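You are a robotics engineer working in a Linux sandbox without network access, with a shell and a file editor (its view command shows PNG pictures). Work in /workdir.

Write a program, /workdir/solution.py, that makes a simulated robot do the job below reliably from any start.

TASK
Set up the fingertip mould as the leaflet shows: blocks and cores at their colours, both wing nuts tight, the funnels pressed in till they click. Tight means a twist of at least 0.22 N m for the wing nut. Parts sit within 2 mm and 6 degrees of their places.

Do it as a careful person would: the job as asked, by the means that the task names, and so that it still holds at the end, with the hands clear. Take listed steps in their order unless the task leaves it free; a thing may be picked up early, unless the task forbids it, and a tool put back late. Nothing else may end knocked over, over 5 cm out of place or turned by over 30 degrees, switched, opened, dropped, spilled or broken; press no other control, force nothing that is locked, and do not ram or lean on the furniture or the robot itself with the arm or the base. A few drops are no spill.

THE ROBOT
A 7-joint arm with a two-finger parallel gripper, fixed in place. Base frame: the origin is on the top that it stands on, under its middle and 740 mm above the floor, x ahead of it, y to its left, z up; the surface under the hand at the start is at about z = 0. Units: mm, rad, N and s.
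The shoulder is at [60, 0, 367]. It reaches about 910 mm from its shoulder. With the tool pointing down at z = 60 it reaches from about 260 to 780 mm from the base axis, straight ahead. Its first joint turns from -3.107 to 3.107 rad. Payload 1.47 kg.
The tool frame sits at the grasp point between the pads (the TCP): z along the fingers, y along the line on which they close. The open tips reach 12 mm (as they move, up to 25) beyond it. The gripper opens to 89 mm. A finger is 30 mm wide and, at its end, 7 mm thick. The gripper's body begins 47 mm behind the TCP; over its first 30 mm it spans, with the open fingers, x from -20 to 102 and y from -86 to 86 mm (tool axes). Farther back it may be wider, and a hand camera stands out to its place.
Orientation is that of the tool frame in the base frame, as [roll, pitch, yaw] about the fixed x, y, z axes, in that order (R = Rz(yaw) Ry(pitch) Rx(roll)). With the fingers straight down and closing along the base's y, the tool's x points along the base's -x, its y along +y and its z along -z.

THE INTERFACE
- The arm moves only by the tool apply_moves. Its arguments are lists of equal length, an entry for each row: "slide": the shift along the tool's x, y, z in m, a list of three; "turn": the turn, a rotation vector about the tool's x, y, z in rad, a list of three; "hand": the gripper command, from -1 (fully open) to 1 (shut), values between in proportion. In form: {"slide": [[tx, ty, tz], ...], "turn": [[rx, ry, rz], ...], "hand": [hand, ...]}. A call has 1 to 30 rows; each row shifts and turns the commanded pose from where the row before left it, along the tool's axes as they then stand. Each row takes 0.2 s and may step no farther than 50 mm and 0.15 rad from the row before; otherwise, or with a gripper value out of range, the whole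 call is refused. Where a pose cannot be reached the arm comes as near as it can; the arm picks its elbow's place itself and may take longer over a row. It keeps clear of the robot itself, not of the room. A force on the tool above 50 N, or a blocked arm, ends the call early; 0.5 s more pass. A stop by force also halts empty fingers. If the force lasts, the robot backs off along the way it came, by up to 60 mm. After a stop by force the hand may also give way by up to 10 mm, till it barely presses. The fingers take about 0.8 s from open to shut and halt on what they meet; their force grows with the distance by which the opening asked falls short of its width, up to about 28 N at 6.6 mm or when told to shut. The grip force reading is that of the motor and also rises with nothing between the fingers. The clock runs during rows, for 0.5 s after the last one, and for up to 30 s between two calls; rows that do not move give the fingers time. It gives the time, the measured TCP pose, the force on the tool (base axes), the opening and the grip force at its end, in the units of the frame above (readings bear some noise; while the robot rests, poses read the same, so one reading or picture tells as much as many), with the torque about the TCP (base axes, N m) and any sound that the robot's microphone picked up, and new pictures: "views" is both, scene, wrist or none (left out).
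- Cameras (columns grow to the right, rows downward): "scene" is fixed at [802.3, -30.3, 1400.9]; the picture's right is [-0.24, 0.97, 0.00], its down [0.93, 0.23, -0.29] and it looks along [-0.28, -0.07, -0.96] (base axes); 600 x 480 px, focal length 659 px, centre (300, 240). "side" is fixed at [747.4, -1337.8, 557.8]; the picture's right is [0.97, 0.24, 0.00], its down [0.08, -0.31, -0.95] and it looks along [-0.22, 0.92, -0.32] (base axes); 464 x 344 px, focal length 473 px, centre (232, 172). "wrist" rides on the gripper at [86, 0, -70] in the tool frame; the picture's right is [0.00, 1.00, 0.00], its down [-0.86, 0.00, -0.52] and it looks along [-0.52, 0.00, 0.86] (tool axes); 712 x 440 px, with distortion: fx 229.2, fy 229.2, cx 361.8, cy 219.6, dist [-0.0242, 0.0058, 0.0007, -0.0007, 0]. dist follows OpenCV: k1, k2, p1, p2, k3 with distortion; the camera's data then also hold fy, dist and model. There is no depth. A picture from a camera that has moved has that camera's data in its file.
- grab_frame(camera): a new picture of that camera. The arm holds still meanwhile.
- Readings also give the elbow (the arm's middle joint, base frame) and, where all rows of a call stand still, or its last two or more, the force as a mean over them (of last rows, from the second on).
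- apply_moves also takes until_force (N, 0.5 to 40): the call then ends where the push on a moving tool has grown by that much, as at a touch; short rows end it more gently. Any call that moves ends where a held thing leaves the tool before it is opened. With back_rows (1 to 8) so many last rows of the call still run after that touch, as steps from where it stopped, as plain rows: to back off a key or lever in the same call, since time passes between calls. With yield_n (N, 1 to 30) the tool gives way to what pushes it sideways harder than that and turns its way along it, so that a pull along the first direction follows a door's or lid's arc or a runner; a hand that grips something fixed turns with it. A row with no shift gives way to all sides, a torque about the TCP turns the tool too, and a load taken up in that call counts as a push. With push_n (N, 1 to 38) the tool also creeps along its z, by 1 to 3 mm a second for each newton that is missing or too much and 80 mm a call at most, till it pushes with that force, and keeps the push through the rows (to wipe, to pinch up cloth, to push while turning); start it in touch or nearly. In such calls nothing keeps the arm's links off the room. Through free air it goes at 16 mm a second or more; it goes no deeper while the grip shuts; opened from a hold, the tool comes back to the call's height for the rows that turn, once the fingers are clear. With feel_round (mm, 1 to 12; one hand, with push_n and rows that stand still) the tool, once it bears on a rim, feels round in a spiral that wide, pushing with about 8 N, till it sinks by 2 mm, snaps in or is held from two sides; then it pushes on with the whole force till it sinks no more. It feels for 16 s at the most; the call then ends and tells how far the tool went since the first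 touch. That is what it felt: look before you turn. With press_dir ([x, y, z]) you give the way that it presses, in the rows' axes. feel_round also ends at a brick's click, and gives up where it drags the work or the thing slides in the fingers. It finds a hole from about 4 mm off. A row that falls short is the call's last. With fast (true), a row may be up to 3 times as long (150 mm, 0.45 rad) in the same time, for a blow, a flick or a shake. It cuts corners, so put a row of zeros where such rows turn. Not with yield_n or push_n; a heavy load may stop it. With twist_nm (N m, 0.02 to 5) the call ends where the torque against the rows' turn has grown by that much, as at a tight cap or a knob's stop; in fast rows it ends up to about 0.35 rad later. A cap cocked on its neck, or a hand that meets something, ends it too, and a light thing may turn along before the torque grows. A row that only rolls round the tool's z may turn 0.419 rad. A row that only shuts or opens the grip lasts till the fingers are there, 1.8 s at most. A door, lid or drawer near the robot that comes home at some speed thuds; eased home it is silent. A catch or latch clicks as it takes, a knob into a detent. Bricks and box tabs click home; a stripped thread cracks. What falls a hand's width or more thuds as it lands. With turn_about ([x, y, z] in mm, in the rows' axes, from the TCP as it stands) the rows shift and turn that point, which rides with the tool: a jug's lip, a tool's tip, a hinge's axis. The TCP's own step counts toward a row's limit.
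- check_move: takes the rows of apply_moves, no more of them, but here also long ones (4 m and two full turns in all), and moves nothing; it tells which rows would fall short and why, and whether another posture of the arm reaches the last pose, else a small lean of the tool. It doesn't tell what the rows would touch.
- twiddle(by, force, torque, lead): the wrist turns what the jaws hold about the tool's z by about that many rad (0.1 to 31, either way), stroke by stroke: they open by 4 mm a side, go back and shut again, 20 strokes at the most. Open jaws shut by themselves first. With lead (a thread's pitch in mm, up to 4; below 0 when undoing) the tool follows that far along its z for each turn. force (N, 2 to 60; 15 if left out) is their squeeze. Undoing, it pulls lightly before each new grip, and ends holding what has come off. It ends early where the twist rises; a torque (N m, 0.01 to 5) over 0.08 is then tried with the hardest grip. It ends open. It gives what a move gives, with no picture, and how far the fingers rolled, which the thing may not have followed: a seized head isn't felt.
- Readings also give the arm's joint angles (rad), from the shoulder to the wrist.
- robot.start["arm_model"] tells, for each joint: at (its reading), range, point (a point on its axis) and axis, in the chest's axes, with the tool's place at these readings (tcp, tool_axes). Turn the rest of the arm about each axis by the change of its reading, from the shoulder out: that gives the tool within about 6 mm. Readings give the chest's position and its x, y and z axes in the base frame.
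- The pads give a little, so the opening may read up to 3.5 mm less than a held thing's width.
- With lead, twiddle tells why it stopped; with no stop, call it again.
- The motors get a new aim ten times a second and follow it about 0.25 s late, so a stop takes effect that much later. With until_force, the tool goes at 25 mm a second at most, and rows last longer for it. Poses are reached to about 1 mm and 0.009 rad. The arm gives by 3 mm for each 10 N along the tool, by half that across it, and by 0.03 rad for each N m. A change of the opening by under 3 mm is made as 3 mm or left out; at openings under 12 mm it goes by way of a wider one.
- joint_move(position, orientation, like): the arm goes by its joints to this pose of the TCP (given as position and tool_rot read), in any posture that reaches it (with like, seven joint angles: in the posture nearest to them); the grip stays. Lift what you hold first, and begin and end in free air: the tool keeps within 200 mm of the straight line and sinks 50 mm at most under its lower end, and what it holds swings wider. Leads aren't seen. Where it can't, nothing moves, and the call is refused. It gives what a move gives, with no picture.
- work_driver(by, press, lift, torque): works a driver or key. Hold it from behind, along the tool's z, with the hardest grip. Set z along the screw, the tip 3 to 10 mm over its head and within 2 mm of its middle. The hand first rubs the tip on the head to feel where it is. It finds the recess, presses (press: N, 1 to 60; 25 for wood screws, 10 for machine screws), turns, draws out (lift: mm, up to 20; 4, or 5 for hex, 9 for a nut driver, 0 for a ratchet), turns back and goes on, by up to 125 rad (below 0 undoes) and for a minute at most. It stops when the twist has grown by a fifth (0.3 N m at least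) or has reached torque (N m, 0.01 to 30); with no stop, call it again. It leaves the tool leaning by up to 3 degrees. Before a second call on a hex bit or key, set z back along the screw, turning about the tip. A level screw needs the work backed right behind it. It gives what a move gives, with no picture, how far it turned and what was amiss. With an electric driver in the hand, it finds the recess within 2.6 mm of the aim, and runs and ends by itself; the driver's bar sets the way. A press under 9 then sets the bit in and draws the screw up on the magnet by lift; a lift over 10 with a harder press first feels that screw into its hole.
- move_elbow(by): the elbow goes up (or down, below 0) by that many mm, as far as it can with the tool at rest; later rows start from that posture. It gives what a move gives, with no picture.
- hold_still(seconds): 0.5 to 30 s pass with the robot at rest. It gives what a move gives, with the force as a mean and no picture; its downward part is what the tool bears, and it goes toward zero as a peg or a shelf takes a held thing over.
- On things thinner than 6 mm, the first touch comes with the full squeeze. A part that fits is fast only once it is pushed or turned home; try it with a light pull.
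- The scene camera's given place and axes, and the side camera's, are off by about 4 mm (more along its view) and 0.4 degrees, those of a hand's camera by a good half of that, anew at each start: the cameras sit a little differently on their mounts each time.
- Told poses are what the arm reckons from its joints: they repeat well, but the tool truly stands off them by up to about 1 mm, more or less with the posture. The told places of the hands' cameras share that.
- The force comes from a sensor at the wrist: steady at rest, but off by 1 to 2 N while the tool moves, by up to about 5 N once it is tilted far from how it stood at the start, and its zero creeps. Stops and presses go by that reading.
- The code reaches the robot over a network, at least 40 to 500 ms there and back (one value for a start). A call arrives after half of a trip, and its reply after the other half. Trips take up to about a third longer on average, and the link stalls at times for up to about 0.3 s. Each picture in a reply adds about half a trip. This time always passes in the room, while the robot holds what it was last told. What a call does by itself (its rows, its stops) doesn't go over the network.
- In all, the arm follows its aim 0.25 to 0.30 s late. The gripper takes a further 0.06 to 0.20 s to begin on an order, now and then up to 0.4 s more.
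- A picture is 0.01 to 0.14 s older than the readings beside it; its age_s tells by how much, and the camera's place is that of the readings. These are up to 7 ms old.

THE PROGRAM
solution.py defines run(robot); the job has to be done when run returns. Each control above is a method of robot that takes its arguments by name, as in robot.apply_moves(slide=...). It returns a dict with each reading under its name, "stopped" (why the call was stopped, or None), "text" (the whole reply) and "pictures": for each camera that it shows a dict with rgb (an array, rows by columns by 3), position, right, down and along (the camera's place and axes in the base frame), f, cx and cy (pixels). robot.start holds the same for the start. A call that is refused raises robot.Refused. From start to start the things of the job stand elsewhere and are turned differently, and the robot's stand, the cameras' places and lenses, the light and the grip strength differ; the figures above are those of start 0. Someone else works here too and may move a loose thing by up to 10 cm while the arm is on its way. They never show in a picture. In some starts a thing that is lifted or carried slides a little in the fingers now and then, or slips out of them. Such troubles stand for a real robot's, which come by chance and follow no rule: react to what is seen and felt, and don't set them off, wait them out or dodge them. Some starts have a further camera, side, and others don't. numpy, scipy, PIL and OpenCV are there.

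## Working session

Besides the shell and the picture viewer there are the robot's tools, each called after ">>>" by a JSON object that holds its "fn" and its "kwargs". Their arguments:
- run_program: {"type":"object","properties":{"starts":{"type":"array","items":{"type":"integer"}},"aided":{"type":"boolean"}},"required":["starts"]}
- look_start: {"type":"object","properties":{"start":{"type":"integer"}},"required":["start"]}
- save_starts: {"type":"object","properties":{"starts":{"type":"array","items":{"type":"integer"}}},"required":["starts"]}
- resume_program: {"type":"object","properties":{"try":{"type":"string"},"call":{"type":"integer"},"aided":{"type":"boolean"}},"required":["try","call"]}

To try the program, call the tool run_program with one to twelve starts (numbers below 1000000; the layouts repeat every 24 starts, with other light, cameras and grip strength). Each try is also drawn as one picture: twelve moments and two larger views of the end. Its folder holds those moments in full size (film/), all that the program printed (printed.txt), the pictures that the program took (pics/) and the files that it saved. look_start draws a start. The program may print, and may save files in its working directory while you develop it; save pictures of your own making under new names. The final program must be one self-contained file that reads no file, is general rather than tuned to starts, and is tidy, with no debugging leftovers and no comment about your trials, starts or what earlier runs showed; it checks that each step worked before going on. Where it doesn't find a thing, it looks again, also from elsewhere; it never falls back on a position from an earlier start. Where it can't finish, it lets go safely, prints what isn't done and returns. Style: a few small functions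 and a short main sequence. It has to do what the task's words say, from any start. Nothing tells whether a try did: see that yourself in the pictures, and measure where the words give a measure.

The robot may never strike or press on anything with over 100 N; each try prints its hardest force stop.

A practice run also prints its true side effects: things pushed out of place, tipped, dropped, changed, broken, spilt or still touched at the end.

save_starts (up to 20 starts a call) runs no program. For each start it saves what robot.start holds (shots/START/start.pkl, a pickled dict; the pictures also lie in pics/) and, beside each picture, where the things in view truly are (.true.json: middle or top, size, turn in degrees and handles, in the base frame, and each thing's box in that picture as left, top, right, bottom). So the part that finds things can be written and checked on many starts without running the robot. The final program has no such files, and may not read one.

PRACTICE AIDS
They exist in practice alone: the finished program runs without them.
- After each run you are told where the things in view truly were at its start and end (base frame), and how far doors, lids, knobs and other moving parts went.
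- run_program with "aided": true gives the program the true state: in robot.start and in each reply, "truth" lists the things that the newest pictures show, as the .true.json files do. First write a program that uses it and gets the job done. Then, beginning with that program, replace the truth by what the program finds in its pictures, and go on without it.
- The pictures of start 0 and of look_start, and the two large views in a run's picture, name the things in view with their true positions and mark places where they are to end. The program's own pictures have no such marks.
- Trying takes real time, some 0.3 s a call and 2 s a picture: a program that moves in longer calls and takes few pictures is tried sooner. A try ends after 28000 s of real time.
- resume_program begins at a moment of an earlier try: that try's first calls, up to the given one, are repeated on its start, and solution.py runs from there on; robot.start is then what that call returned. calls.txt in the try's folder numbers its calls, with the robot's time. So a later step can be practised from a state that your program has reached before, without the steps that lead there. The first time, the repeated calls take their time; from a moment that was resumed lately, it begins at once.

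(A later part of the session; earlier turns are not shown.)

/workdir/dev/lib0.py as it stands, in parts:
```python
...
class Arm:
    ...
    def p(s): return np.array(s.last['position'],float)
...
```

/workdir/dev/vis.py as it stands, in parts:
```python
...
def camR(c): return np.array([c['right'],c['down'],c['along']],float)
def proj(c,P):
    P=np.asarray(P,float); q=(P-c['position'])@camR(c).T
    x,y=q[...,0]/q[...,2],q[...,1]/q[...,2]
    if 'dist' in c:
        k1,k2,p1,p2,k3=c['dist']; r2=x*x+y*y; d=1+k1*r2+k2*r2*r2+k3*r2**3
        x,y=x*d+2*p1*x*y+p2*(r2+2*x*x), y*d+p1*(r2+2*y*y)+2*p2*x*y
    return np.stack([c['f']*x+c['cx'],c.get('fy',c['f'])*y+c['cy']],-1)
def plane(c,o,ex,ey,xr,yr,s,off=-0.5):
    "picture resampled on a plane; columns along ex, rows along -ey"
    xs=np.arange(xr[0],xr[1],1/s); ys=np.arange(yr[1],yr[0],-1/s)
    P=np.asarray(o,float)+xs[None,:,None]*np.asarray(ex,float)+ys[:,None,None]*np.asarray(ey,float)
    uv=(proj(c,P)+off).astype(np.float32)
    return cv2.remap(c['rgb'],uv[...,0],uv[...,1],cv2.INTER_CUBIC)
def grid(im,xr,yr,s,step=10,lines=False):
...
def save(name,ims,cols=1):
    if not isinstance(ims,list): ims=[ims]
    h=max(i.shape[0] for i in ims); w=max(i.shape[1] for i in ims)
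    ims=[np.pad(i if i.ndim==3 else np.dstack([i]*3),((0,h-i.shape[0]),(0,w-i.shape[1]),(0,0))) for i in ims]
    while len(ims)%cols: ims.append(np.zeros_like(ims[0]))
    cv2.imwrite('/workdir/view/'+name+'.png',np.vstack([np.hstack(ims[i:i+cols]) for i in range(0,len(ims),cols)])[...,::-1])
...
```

View /workdir/view/a.png

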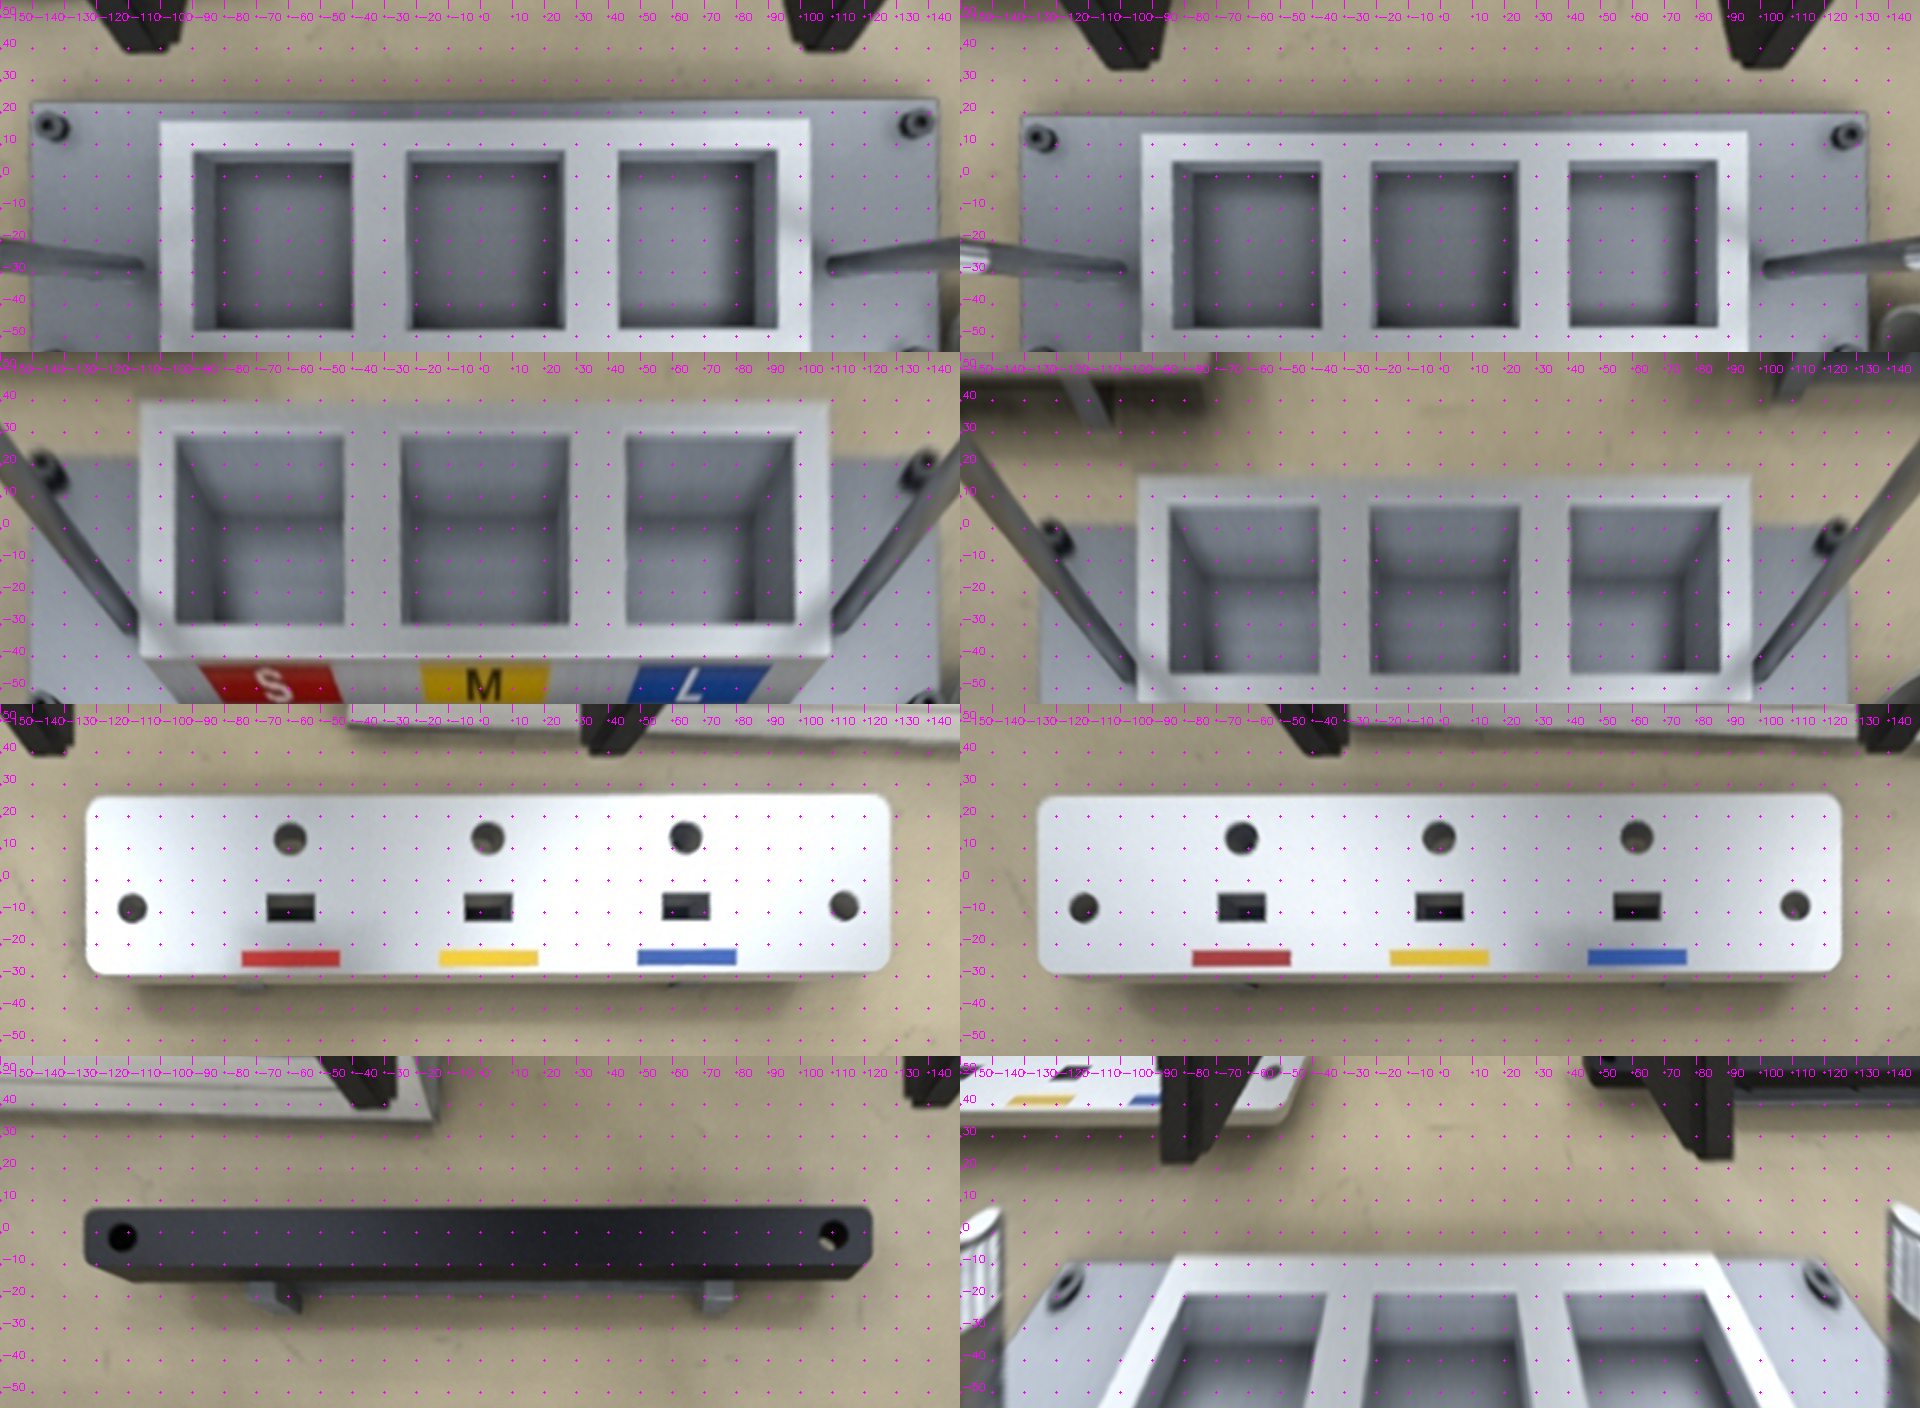

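```bash
cd /workdir/dev
cat > meas.py <<'E'
"shape measuring by edge bundle adjustment"
from vis import *
from scipy.spatial import ConvexHull
from scipy.spatial.transform import Rotation as Rot
from scipy.optimize import least_squares
def box(x0,x1,y0,y1,z0,z1): return np.array([[x,y,z] for x in (x0,x1) for y in (y0,y1) for z in (z0,z1)],float)
def ring(r,z,c=(0,0),n=24):
    a=np.arange(n)*2*np.pi/n; return np.column_stack([c[0]+r*np.cos(a),c[1]+r*np.sin(a),np.full(n,z)])
def lathe(prof,c=(0,0),n=24): return np.vstack([ring(r,z,c,n) for r,z in prof])
def rect(cx,cy,w,h,z): return np.array([[cx-w/2,cy-h/2,z],[cx+w/2,cy-h/2,z],[cx+w/2,cy+h/2,z],[cx-w/2,cy+h/2,z]],float)
def rrect(w,h,r,z,n=4):
    return np.array([[sx*(w/2-r)+r*np.cos(a),sy*(h/2-r)+r*np.sin(a),z] for k,(sx,sy) in enumerate(((1,1),(-1,1),(-1,-1),(1,-1))) for a in k*np.pi/2+np.linspace(0,np.pi/2,n)])
def topo(solids,loops):
    E=[];N=[];H=[];o=0
    for s in solids:
        h=ConvexHull(s); H.append(np.unique(h.equations.round(5),axis=0))
        for f,(tri,nb) in enumerate(zip(h.simplices,h.neighbors)):
            for k,g in enumerate(nb):
                if g>f and h.equations[f,:3]@h.equations[g,:3]<0.9999:
                    E.append(np.delete(tri,k)+o); N.append([h.equations[f,:3],h.equations[g,:3]])
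        o+=len(s)
    for l in loops:
        n=np.cross(l[1]-l[0],l[2]-l[1]); n/=np.linalg.norm(n)
        for i in range(len(l)): E.append([o+i,o+(i+1)%len(l)]); N.append([n,n])
        o+=len(l)
    return np.array(E),np.array(N),H
def blocked(P,eye,H):
    d=eye-P; out=np.zeros(len(P),bool)
    for h in H:
        a=P@h[:,:3].T+h[:,3]+0.15; b=d@h[:,:3].T
        with np.errstate(all='ignore'): t=-a/b
        lo=np.where(b<0,t,0).max(1); hi=np.where(b>0,t,1).min(1)
        out|=np.maximum(lo,0)<np.minimum(hi,1)
    return out
def fixcam(c,k):
    c=dict(c); R=camR(c); c['position']=c['position']+R.T@k[:3]
    R=Rot.from_rotvec(np.radians(k[3:6])).as_matrix()@R; c['right'],c['down'],c['along']=R
    if len(k)>6: c['f']=c['f']*(1+k[6]/100); c['fy']=c['fy']*(1+k[6]/100)
    return c
def fingermask(c):
    g=c['rgb'].max(2)<62; g[-40:]=True
    n,l=cv2.connectedComponents(cv2.morphologyEx(g.astype(np.uint8),cv2.MORPH_CLOSE,np.ones((5,5))))
    m=np.zeros(g.shape,np.uint8)
    for poly in ([(60,440),(150,350),(205,340),(215,310),(243,260),(268,260),(282,305),(245,385),(240,415),(490,415),(485,385),(448,305),(462,260),(487,260),(515,310),(525,340),(580,350),(670,440)],): cv2.fillPoly(m,[np.array(poly)],1)
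    return cv2.dilate(m,np.ones((9,9)))>0
def samples(c,solids,loops,T,gap=2.5,creases=True):
    V=np.vstack(solids+loops); E,N,H=topo(solids,loops)
    eye=T[:3,:3].T@(c['position']-T[:3,3])
    f=np.einsum('ekj,ej->ek',N,eye-V[E[:,0]])>0
    dot=(N[:,0]*N[:,1]).sum(1)
    use=(f[:,0]!=f[:,1])|(f.all(1)&((dot>0.99995)|((dot<0.5)&creases)))
    E=E[use]; W=V@T[:3,:3].T+T[:3,3]; uv=proj(c,W)
    L=np.linalg.norm(uv[E[:,0]]-uv[E[:,1]],axis=1); n=np.clip(np.round(L/gap),1,60).astype(int)
    i=np.repeat(np.arange(len(E)),n); t=(np.arange(n.sum())-np.repeat(np.cumsum(n)-n,n)+.5)/n[i]
    a,b=E[i,0],E[i,1]; P=V[a]*(1-t[:,None])+V[b]*t[:,None]
    ok=~blocked(P,eye,H)
    a,b,t=a[ok],b[ok],t[ok]
    Pw=W[a]*(1-t[:,None])+W[b]*t[:,None]; p=proj(c,Pw); d=proj(c,Pw+(W[b]-W[a])*1e-3)-p; d/=np.linalg.norm(d,axis=1)[:,None]+1e-12
    h,w=c['rgb'].shape[:2]; ok=(p[:,0]>6)&(p[:,0]<w-6)&(p[:,1]>6)&(p[:,1]<h-6)&((Pw-c['position'])@c['along']>20)
    q=np.clip(p,0,[w-1,h-1]).astype(int); ok&=~c['mask'][q[:,1],q[:,0]]
    return a[ok],b[ok],t[ok],p[ok],np.column_stack([-d[ok,1],d[ok,0]])
def search(c,p,n,r):
    s=np.arange(-r-1.5,r+1.51,.5); tg=np.column_stack([n[:,1],-n[:,0]]); prof=0
    for o in (-1,0,1):
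        q=(p[:,None]+s[None,:,None]*n[:,None]+o*tg[:,None]-.5).astype(np.float32)
        prof=prof+cv2.remap(c['lin'],q[...,0],q[...,1],cv2.INTER_CUBIC,borderMode=cv2.BORDER_REPLICATE)/3
    g=np.linalg.norm(prof[:,2:]-prof[:,:-2],axis=2); s=s[1:-1]
    peak=(g[:,1:-1]>=g[:,:-2])&(g[:,1:-1]>g[:,2:])
    sc=np.where(peak,np.sqrt(g[:,1:-1])*np.exp(-.5*(s[1:-1]/(r*.7))**2),0); k=sc.argmax(1)+1; i=np.arange(len(p))
    a,b,d=g[i,k-1],g[i,k],g[i,k+1]
    off=s[k]+.25*(a-d)/np.minimum(a-2*b+d,-1e-6)
    return off,np.where(sc.max(1)>0,np.clip((b-4)/12,0,1),0)
def pose(x,y,z,yaw,rx=0,ry=0):
    T=np.eye(4); T[:3,:3]=Rot.from_euler('xyz',[rx,ry,yaw],degrees=True).as_matrix(); T[:3,3]=x,y,z; return T
CAL=['c0','c1','c2','c3','c4','c5','cf']
def prep(c):
    c=dict(c); c['mask']=fingermask(c); c['lin']=c['rgb'].astype(np.float32); return c
def bundle(P,free,items,radii=(5,4,3,2,2,1.5),creases=True):
    "items: (build(P)->(solids,loops,T), [pics])"
    for r in radii:
        obs=[]
        for build,pics in items:
            so,lo,T=build(P); o=[]
            for c in pics:
                cc=fixcam(c,np.array([P[k] for k in CAL])); a,b,t,p,n=samples(cc,so,lo,T,creases=creases)
                if len(a)<5: continue
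                off,w=search(cc,p,n,r); o.append((c,a,b,t[:,None],n,(p*n).sum(1)+off,w))
            obs.append((build,o))
        def res(x):
            Q=dict(P,**dict(zip(free,x))); out=[]
            for build,o in obs:
                so,lo,T=build(Q); W=np.vstack(so+lo)@T[:3,:3].T+T[:3,3]
                for c,a,b,t,n,d,w in o:
                    out.append(w*((proj(fixcam(c,np.array([Q[k] for k in CAL])),W[a]*(1-t)+W[b]*t)*n).sum(1)-d))
            return np.concatenate(out+[(x-x0)*.05])
        x0=np.array([P[k] for k in free],float)
        s=least_squares(res,x0,loss='cauchy',f_scale=r/5,max_nfev=12)
        P.update(zip(free,s.x))
    print('median res',np.median(abs(s.fun[s.fun!=0])).round(3),len(s.fun)); print({k:round(float(P[k]),2) for k in free})
    return P
def overlay(c,P,build,half=None,z=3,creases=True):
    so,lo,T=build(P); cc=fixcam(c,np.array([P[k] for k in CAL])); a,b,t,p,n=samples(cc,so,lo,T,creases=creases)
    x0,y0=np.maximum(p.min(0)-12,0).astype(int); x1,y1=(p.max(0)+12).astype(int)
    im=cv2.resize(c['rgb'][y0:y1,x0:x1],None,fx=z,fy=z,interpolation=cv2.INTER_CUBIC)
    for q in p: cv2.circle(im,(int(round(((q[0]-x0)*z-.5)*16)),int(round(((q[1]-y0)*z-.5)*16))),12,(255,0,255),-1,cv2.LINE_AA,4)
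    return im[::-1,::-1]
E
cat > m1.py <<'E'
from meas import *
S=[prep(s['pic']) for s in pickle.load(open('../runs/005_start5/shots.pkl','rb'))]
P=dict.fromkeys(CAL,0.); P.update(c2=3,px=425,py=-120,pyaw=-90,pz=20,pw=244,ph=54,pit=60,sv=-8,su=108,sr=4.4,fv=13,fr=5,slw=14.8,slh=8.8,slv=-8,
  bx=306,by=-320,byaw=-90,bw=280,bh=92,bz=8,bv=0,fw=186,fh=68,fz=24,kw=46,kh=52,kp=60,stu=108,stv=-8,stz=90,str=3,thr=4,thz=70,
  kx=425,ky=-520,kyaw=-90,kr=4.4,ku=108,barw=240,barh=18,barz=22)
def plate(P):
    z=P['pz']
    lo=[ring(P['sr'],z,(s*P['su'],P['sv'])) for s in(-1,1)]+[ring(P['fr'],z,(k*P['pit'],P['fv'])) for k in(-1,0,1)]+[rect(k*P['pit'],P['slv'],P['slw'],P['slh'],z) for k in (-1,0,1)]
    return [np.vstack([rrect(P['pw'],P['ph'],6,z),rrect(P['pw'],P['ph'],6,z-8)])],lo,pose(P['px'],P['py'],0,P['pyaw'])
def base(P):
    so=[box(-P['bw']/2,P['bw']/2,P['bv']-P['bh']/2,P['bv']+P['bh']/2,0,P['bz']),box(-P['fw']/2,P['fw']/2,-P['fh']/2,P['fh']/2,P['bz'],P['fz'])]
    return so,[rect(k*P['kp'],0,P['kw'],P['kh'],P['fz']) for k in (-1,0,1)],pose(P['bx'],P['by'],0,P['byaw'])
def bar(P):
    z=P['barz']
    return [np.vstack([rrect(P['barw'],P['barh'],3,z),rrect(P['barw'],P['barh'],3,z-10)])],[ring(P['kr'],z,(s*P['ku'],0)) for s in(-1,1)],pose(P['kx'],P['ky'],0,P['kyaw'])
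if __name__=='__main__':
    pp=[S[i] for i in (0,1,5,7,8,9,10,12,15)]; bp=[S[i] for i in (0,1,2,3,4,5,6,8,10,18)]; kp=[S[i] for i in (1,2,18,19,20)]
    P=bundle(P,CAL[:6]+['px','py','pyaw'],[(plate,pp)])
    P=bundle(P,['bx','by','byaw','fz','bz','bv','bh','bw','fw','fh'],[(base,bp)],(8,6,5,4,3,2))
    P=bundle(P,CAL[:6]+'px py pyaw pz pw ph pit sv su sr fv fr slw slh slv bx by byaw bw bh bz bv fw fh fz kw kh kp kx ky kyaw kr ku barw barh barz'.split(),[(plate,pp),(base,bp),(bar,kp)],(3,2,1.5))
    pickle.dump(P,open('P1.pkl','wb'))
    save('a',[overlay(S[1],P,base,z=2.5),overlay(S[3],P,base,z=2.2),overlay(S[7],P,plate,z=2.3),overlay(S[19],P,bar,z=2.3)],2)
    P=bundle(P,CAL+'px py pyaw pz pw ph pit sv su sr fv fr slw slh slv bx by byaw bw bh bz bv fw fh fz kw kh kp kx ky kyaw kr ku barw barh barz'.split(),[(plate,pp),(base,bp),(bar,kp)],(2,1.5))
E
time python3 m1.py
```

```text
median res 0.262 3232
{'c0': 71.35, 'c1': 0.58, 'c2': 4.91, 'c3': -0.01, 'c4': 0.02, 'c5': -0.13, 'px': 424.59, 'py': -49.58, 'pyaw': -89.97}
median res 0.369 6079
{'bx': 309.47, 'by': -318.56, 'byaw': -89.97, 'fz': 23.76, 'bz': 8.73, 'bv': -2.01, 'bh': 92.39, 'bw': 279.07, 'fw': 182.18, 'fh': 67.81}
median res 0.18 10513
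{'c0': 75.3, 'c1': 0.13, 'c2': 5.03, 'c3': -0.01, 'c4': 0.03, 'c5': -0.15, 'px': 424.28, 'py': -45.72, 'pyaw': -90.0, 'pz': 19.56, 'pw': 244.25, 'ph': 54.13, 'pit': 60.01, 'sv': -7.08, 'su': 108.05, 'sr': 4.31, 'fv': 13.91, 'fr': 4.88, 'slw': 14.48, 'slh': 8.4, 'slv': -7.01, 'bx': 309.15, 'by': -314.36, 'byaw': -89.99, 'bw': 279.24, 'bh': 92.45, 'bz': 8.61, 'bv': -2.08, 'fw': 181.61, 'fh': 67.82, 'fz': 23.37, 'kw': 46.9, 'kh': 50.93, 'kp': 60.65, 'kx': 424.86, 'ky': -512.14, 'kyaw': -89.96, 'kr': 9.21, 'ku': 110.68, 'barw': 241.34, 'barh': 17.75, 'barz': 20.82}
median res 0.179 10559
{'c0': 77.89, 'c1': -0.14, 'c2': 4.92, 'c3': 0.02, 'c4': 0.03, 'c5': -0.14, 'cf': 0.1, 'px': 424.12, 'py': -43.12, 'pyaw': -90.0, 'pz': 19.42, 'pw': 244.22, 'ph': 54.14, 'pit': 60.0, 'sv': -7.07, 'su': 108.03, 'sr': 4.31, 'fv': 13.91, 'fr': 4.88, 'slw': 14.48, 'slh': 8.41, 'slv': -7.01, 'bx': 308.98, 'by': -311.65, 'byaw': -89.99, 'bw': 279.47, 'bh': 92.44, 'bz': 8.61, 'bv': -2.08, 'fw': 181.41, 'fh': 67.82, 'fz': 23.28, 'kw': 47.06, 'kh': 50.92, 'kp': 60.53, 'kx': 424.73, 'ky': -507.94, 'kyaw': -89.97, 'kr': 9.56, 'ku': 109.35, 'barw': 243.92, 'barh': 17.75, 'barz': 20.64}
real	0m8.916s
user	0m15.283s
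sys	0m0.336s
```

View /workdir/view/a.png

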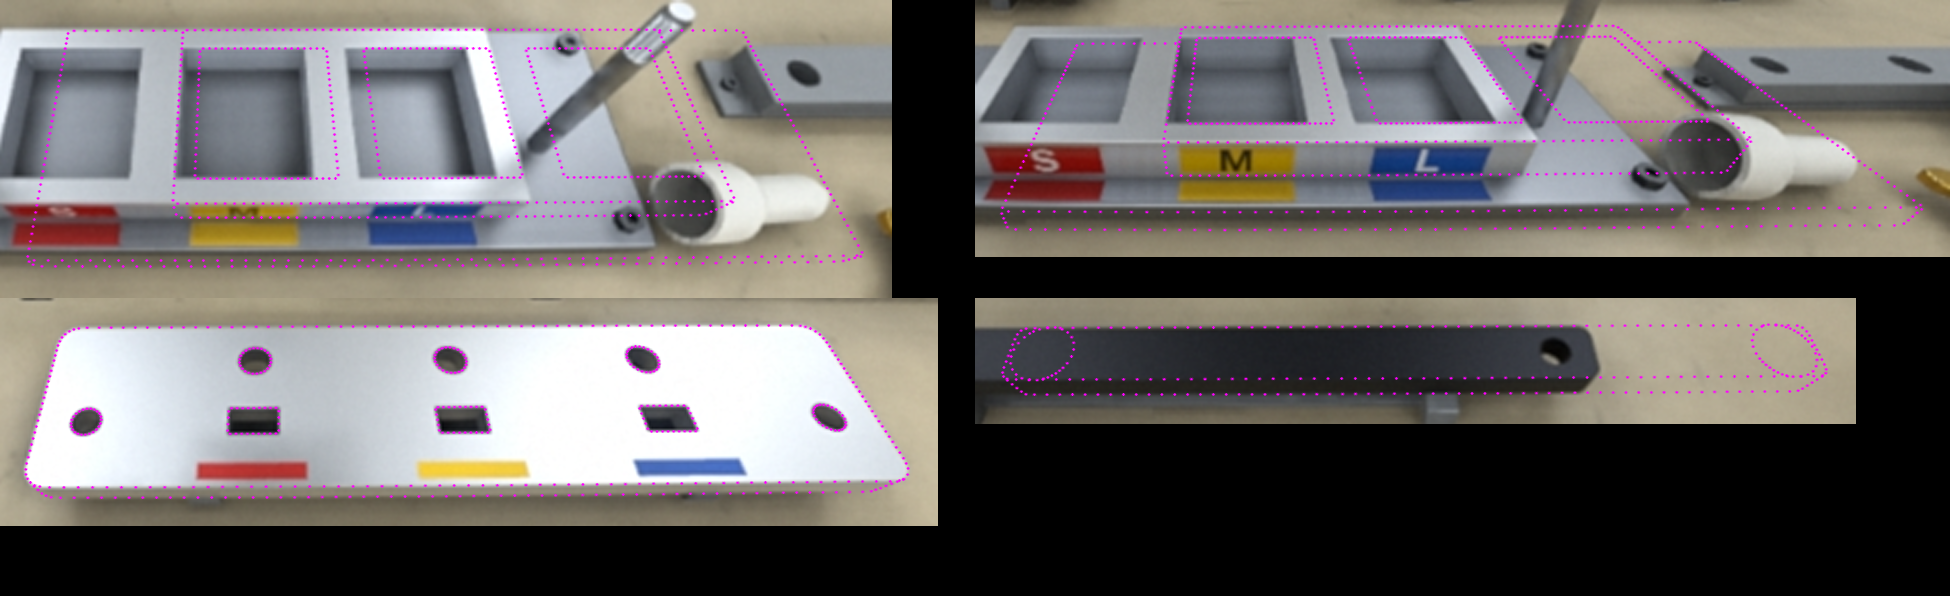

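```bash
cd /workdir/dev; sed -i "s/\['px','py','pyaw'\]/['px','pyaw']/; s/px py pyaw/px pyaw/g; s/bx=306/bx=309/; s/c2=3/c2=5/; s/sv=-8/sv=-7/; s/slv=-8/slv=-7/; s/fv=13/fv=14/" m1.py; cat >> m1.py <<'E'
    P=pickle.load(open('P1.pkl','rb')); P['stz']=88; P['stv']=-7
    def studs(P):
        so=[lathe([(P['thr'],P['thz']),(P['thr'],P['stz']-1),(P['thr']-1,P['stz'])],(s*P['stu'],P['stv']),12) for s in(-1,1)]+[lathe([(P['str'],10),(P['str'],P['thz'])],(s*P['stu'],P['stv']),12) for s in(-1,1)]
        return so+base(P)[0][1:],[],base(P)[2]
    bp=[S[i] for i in (0,1,2,3,4,5,6)]
    P=bundle(P,'stu stv stz str thr'.split(),[(studs,bp)],(8,6,4,3,2),creases=False)
    pickle.dump(P,open('P1.pkl','wb'))
    save('b',[overlay(S[i],P,studs,z=2.3,creases=False) for i in (1,3,5,6)],2)
E
python3 m1.py
```

```text
median res 0.218 3221
{'c0': 0.88, 'c1': 1.05, 'c2': 5.18, 'c3': -0.01, 'c4': -0.0, 'c5': -0.14, 'px': 425.16, 'pyaw': -90.01}
median res 0.45 6350
{'bx': 310.15, 'by': -320.2, 'byaw': -90.0, 'fz': 23.73, 'bz': 7.66, 'bv': -0.41, 'bh': 88.78, 'bw': 278.63, 'fw': 183.39, 'fh': 67.77}
median res 0.238 10712
{'c0': 0.88, 'c1': -0.11, 'c2': 5.32, 'c3': -0.01, 'c4': -0.0, 'c5': -0.12, 'px': 424.26, 'pyaw': -89.99, 'pz': 19.3, 'pw': 243.99, 'ph': 54.08, 'pit': 59.94, 'sv': -7.12, 'su': 107.95, 'sr': 4.27, 'fv': 13.86, 'fr': 4.83, 'slw': 14.47, 'slh': 8.34, 'slv': -7.07, 'bx': 309.05, 'by': -320.23, 'byaw': -89.97, 'bw': 278.57, 'bh': 88.76, 'bz': 7.34, 'bv': -0.4, 'fw': 183.59, 'fh': 67.62, 'fz': 23.23, 'kw': 45.24, 'kh': 50.76, 'kp': 60.03, 'kx': 424.12, 'ky': -519.85, 'kyaw': -89.94, 'kr': 4.29, 'ku': 108.0, 'barw': 238.93, 'barh': 17.57, 'barz': 21.38}
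median res 0.24 10712
{'c0': 0.88, 'c1': -0.08, 'c2': 5.46, 'c3': -0.02, 'c4': -0.01, 'c5': -0.11, 'cf': -0.1, 'px': 424.23, 'pyaw': -89.98, 'pz': 19.32, 'pw': 244.0, 'ph': 54.07, 'pit': 59.94, 'sv': -7.12, 'su': 107.96, 'sr': 4.26, 'fv': 13.85, 'fr': 4.82, 'slw': 14.47, 'slh': 8.34, 'slv': -7.07, 'bx': 309.04, 'by': -320.24, 'byaw': -89.96, 'bw': 278.52, 'bh': 88.78, 'bz': 7.44, 'bv': -0.42, 'fw': 183.63, 'fh': 67.63, 'fz': 23.23, 'kw': 45.24, 'kh': 50.77, 'kp': 60.03, 'kx': 424.1, 'ky': -519.85, 'kyaw': -89.93, 'kr': 4.29, 'ku': 108.01, 'barw': 238.97, 'barh': 17.57, 'barz': 21.39}
median res 0.402 2541
{'stu': 108.02, 'stv': -6.92, 'stz': 87.6, 'str': 3.89, 'thr': 3.91}
```

View /workdir/view/b.png

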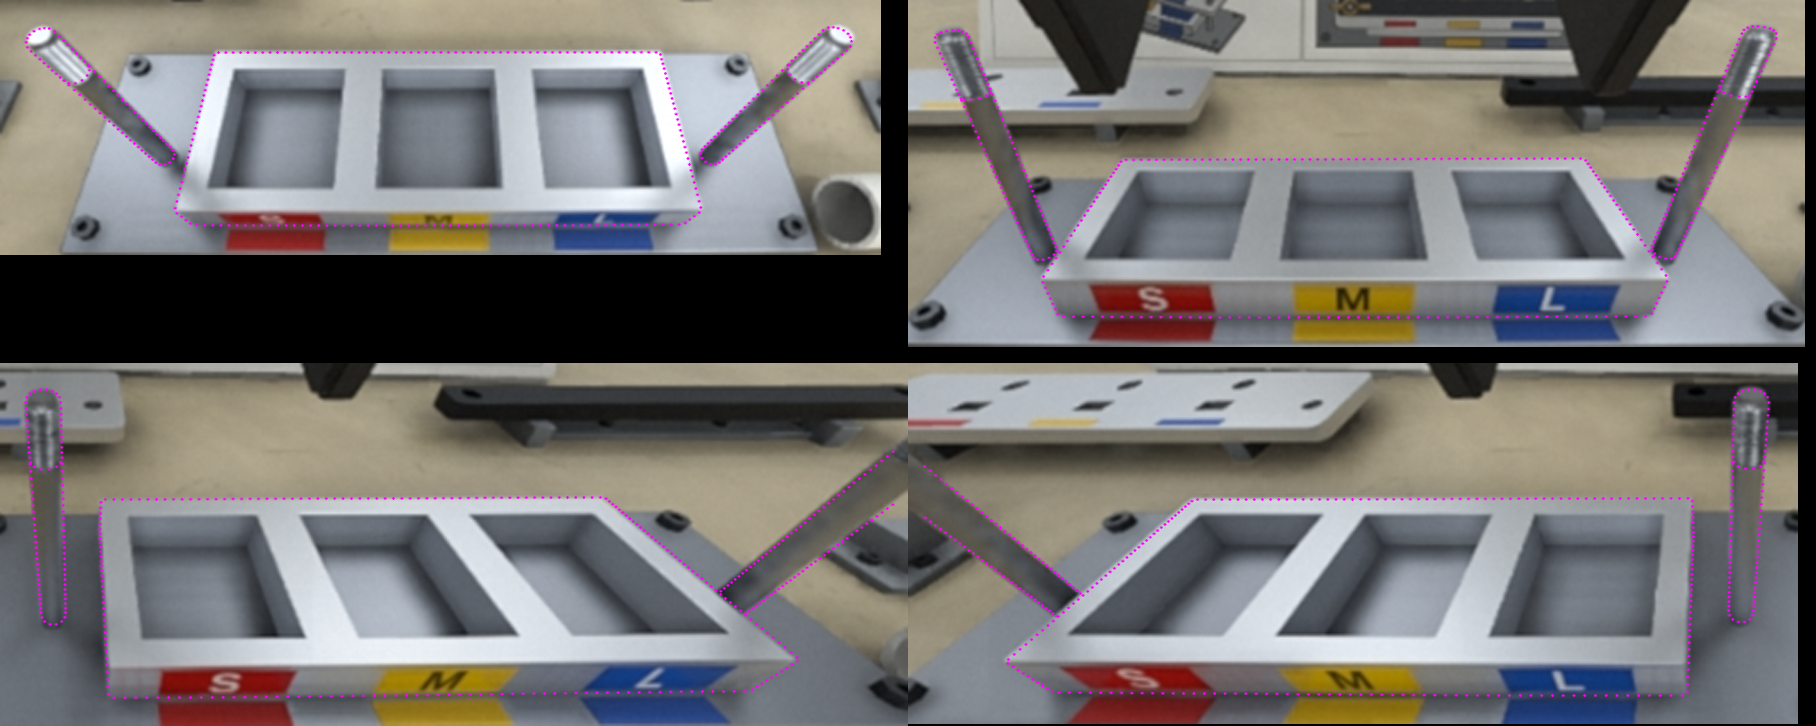

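```bash
cd /workdir/dev; cat > m2.py <<'E'
from meas import *
S=[prep(s['pic']) for s in pickle.load(open('../runs/005_start5/shots.pkl','rb'))]
P=pickle.load(open('P1.pkl','rb')); P.update(c1=.6,c2=5.2)
K=np.array([P[k] for k in CAL])
if __name__=='__main__':
    ims=[]
    def nut(i,c,yaw):
        a=np.radians(yaw); ex=np.array([np.cos(a),np.sin(a),0]); ey=np.array([np.sin(a),-np.cos(a),0])
        ims.append(grid(plane(fixcam(S[i],K),[*c,9.5],ex,ey,(-30,30),(-30,30),7),(-30,30),(-30,30),7,5))
    nut(24,(160,-394),-138); nut(26,(160,-394),-138); nut(21,(257,-548),167)
    def side(i,c,yaw,z,s=6):
        a=np.radians(yaw); ex=np.array([np.cos(a),np.sin(a),0])
        ims.append(grid(plane(fixcam(S[i],K),[*c,z],ex,[0,0,1],(-35,35),(-35,35),s),(-35,35),(-35,35),s,5))
    def top(i,c,yaw,z,s=6):
        a=np.radians(yaw); ex=np.array([np.cos(a),np.sin(a),0]); ey=np.array([-np.sin(a),np.cos(a),0])
        ims.append(grid(plane(fixcam(S[i],K),[*c,z],ex,ey,(-35,35),(-35,35),s),(-35,35),(-35,35),s,5))
    top(30,(183,-756),0,11); top(21,(282,-625),0,11); side(10,(321,125),-133,21); side(0,(202,-144),-41,21); top(10,(221,-56),-91,36)
    save('a',ims,4)
    xr,yr=(-110,110),(-30,30)
    save('b',[grid(plane(fixcam(S[i],K),c,[0,-1,0],[1,0,0],xr,yr,4),xr,yr,4) for i,c in ((10,[330,-35,32]),(7,[330,-35,32]),(21,[330,-605,16]),(19,[330,-605,16]))],2)
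E
python3 m2.py
```

```text
(no output)
```

View /workdir/view/a.png

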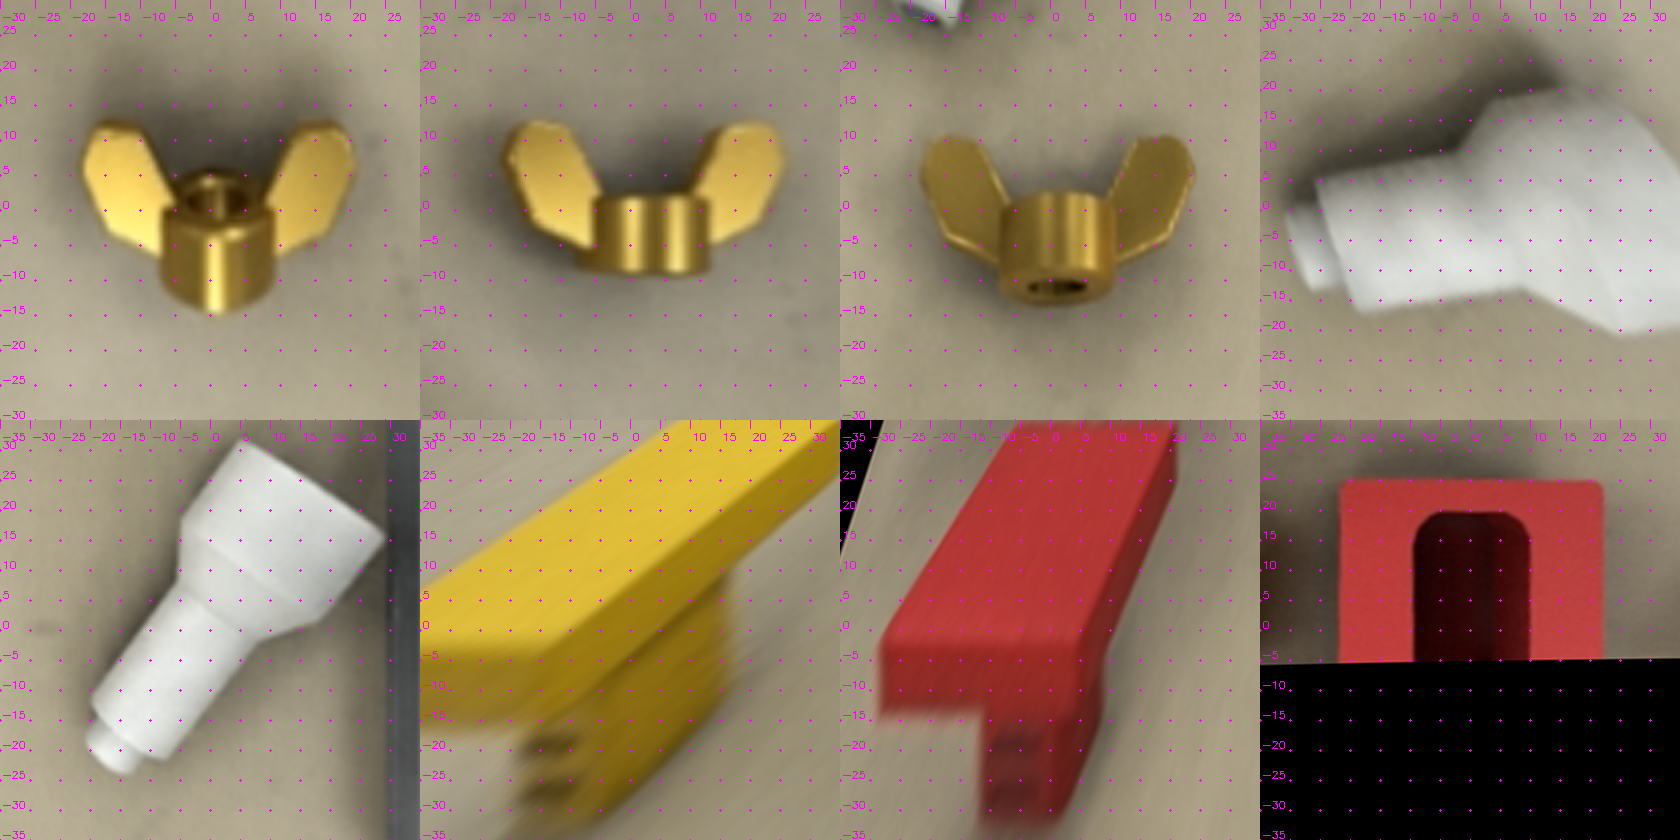

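View /workdir/view/b.png

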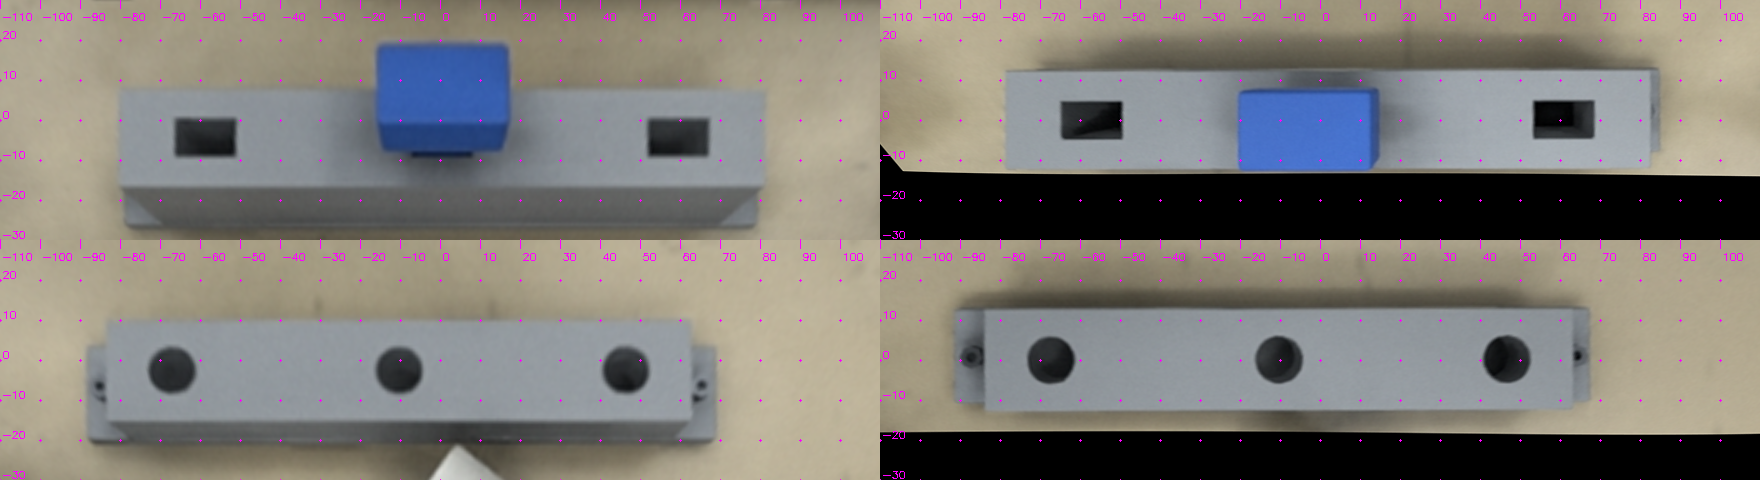

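```bash
cd /workdir/dev; cat > m3.py <<'E'
from m2 import *
P.update(cx=330,cy=-35,cyaw=-90,cw=168,ch=25,cz=26,cp=62,chw=16,chh=10, rx=330,ry=-595,ryaw=-90,rw=150,rh=26,rz=12,rp=58,rr=6)
def crack(P): return [box(-P['cw']/2,P['cw']/2,-P['ch']/2,P['ch']/2,3,P['cz'])],[rect(k*P['cp'],0,P['chw'],P['chh'],P['cz']) for k in(-1,1)],pose(P['cx'],P['cy'],0,P['cyaw'])
def frack(P): return [box(-P['rw']/2,P['rw']/2,-P['rh']/2,P['rh']/2,3,P['rz'])],[ring(P['rr'],P['rz'],(k*P['rp'],0)) for k in(-1,0,1)],pose(P['rx'],P['ry'],0,P['ryaw'])
P=bundle(P,'cx cy cyaw cw ch cz cp chw chh'.split(),[(crack,[S[i] for i in (5,7,8,9,10,12,15)])],(7,5,4,3,2))
P=bundle(P,'rx ry ryaw rw rh rz rp rr'.split(),[(frack,[S[i] for i in (2,6,18,19,20,21,22)])],(7,5,4,3,2))
W=[(7,3.3),(15.7,7.3),(19.6,15.5),(18.6,20),(15.8,22),(10.8,21.5),(6.3,12)]
P.update(nr=8.3,nh=11,nt=1.6,nz=8.4,**{f'w{i}{j}':W[i][j] for i in range(len(W)) for j in (0,1)})
def nut(k):
    def f(P):
        so=[lathe([(P['nr'],0),(P['nr'],P['nh'])])]+[np.array([[s*P[f'w{i}0'],t*P['nt'],P[f'w{i}1']] for i in range(len(W)) for t in(-1,1)]) for s in(-1,1)]
        return so,[],pose(P[k+'x'],P[k+'y'],P['nz'],P[k+'yaw'])@pose(0,0,0,0,90)@pose(0,0,-11,0)
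    return f
P.update(nax=160,nay=-394,nayaw=-138,nbx=257,nby=-548,nbyaw=167)
it=[(nut('na'),[S[i] for i in range(23,29)]),(nut('nb'),[S[i] for i in (2,6,21,22)])]
fr='nax nay nayaw nbx nby nbyaw'.split()
P=bundle(P,fr,it,(5,4,3),False)
P=bundle(P,fr+'nr nh nt nz'.split()+[f'w{i}{j}' for i in range(len(W)) for j in (0,1)],it,(3,2,2),False)
P.update(f0=4.6,z1=5,f1=7,z2=31,f2=7,z3=40,f3=12.5,z4=57,f4=13.5)
def fun(k):
    def f(P):
        so=[lathe([(P['f0'],0),(P['f0'],P['z1'])]),lathe([(P['f1'],P['z1']),(P['f2'],P['z2'])]),lathe([(P['f2'],P['z2']),(P['f3'],P['z3']),(P['f4'],P['z4'])])]
        return so,[],pose(P[k+'x'],P[k+'y'],P[k+'z'],P[k+'yaw'])@pose(0,0,0,0,0,P['ft'])@pose(0,0,-28.5,0)
    return f
P.update(ft=81,fax=280,fay=-495,faz=11,fayaw=88,fbx=282,fby=-625,fbz=11,fbyaw=55,fcx=183,fcy=-756,fcz=11,fcyaw=12)
it2=[(fun('fa'),[S[i] for i in (1,2,3,6,21,22)]),(fun('fb'),[S[i] for i in (2,6,21,22)]),(fun('fc'),[S[i] for i in (29,30,31)])]
fr=[a+b for a in('fa','fb','fc') for b in('x','y','z','yaw')]
P=bundle(P,fr,it2,(9,7,5,4,3),False)
P=bundle(P,fr+'ft f0 z1 f1 z2 f2 z3 f3 z4 f4'.split(),it2,(4,3,2,2),False)
save('a',[overlay(S[i],P,nut('na'),z=4,creases=False) for i in (23,24,27,28)]+[overlay(S[i],P,fun(k),z=2.5,creases=False) for i,k in ((22,'fa'),(1,'fa'),(21,'fb'),(31,'fc'))],4)
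E
python3 m3.py
```

```text
median res 0.298 1901
{'cx': 329.4, 'cy': -35.16, 'cyaw': -89.88, 'cw': 169.41, 'ch': 25.66, 'cz': 25.91, 'cp': 62.02, 'chw': 16.03, 'chh': 10.02}
median res 0.277 2162
{'rx': 329.75, 'ry': -595.16, 'ryaw': -89.9, 'rw': 149.72, 'rh': 25.8, 'rz': 13.47, 'rp': 58.05, 'rr': 6.04}
median res 0.692 866
{'nax': 158.16, 'nay': -393.92, 'nayaw': -137.2, 'nbx': 256.31, 'nby': -548.08, 'nbyaw': 167.25}
median res 0.443 895
{'nax': 157.81, 'nay': -393.44, 'nayaw': -138.19, 'nbx': 256.17, 'nby': -548.01, 'nbyaw': 165.84, 'nr': 7.99, 'nh': 10.56, 'nt': 1.01, 'nz': 9.45, 'w00': -1.35, 'w01': -1.19, 'w10': 15.53, 'w11': 7.06, 'w20': 19.33, 'w21': 15.97, 'w30': 18.43, 'w31': 19.91, 'w40': 16.48, 'w41': 21.3, 'w50': 11.34, 'w51': 20.75, 'w60': 7.41, 'w61': 12.54}
median res 0.762 1605
{'fax': 279.34, 'fay': -495.71, 'faz': 12.05, 'fayaw': 95.78, 'fbx': 281.68, 'fby': -624.64, 'fbz': 11.99, 'fbyaw': 56.58, 'fcx': 181.79, 'fcy': -756.81, 'fcz': 11.98, 'fcyaw': 20.31}
median res 0.308 1618
{'fax': 279.16, 'fay': -494.81, 'faz': 11.85, 'fayaw': 95.41, 'fbx': 281.34, 'fby': -623.59, 'fbz': 12.05, 'fbyaw': 55.25, 'fcx': 182.22, 'fcy': -755.99, 'fcz': 12.43, 'fcyaw': 19.59, 'ft': 80.74, 'f0': 4.89, 'z1': 6.21, 'f1': 7.94, 'z2': 31.12, 'f2': 8.04, 'z3': 40.13, 'f3': 13.55, 'z4': 55.96, 'f4': 13.5}
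```

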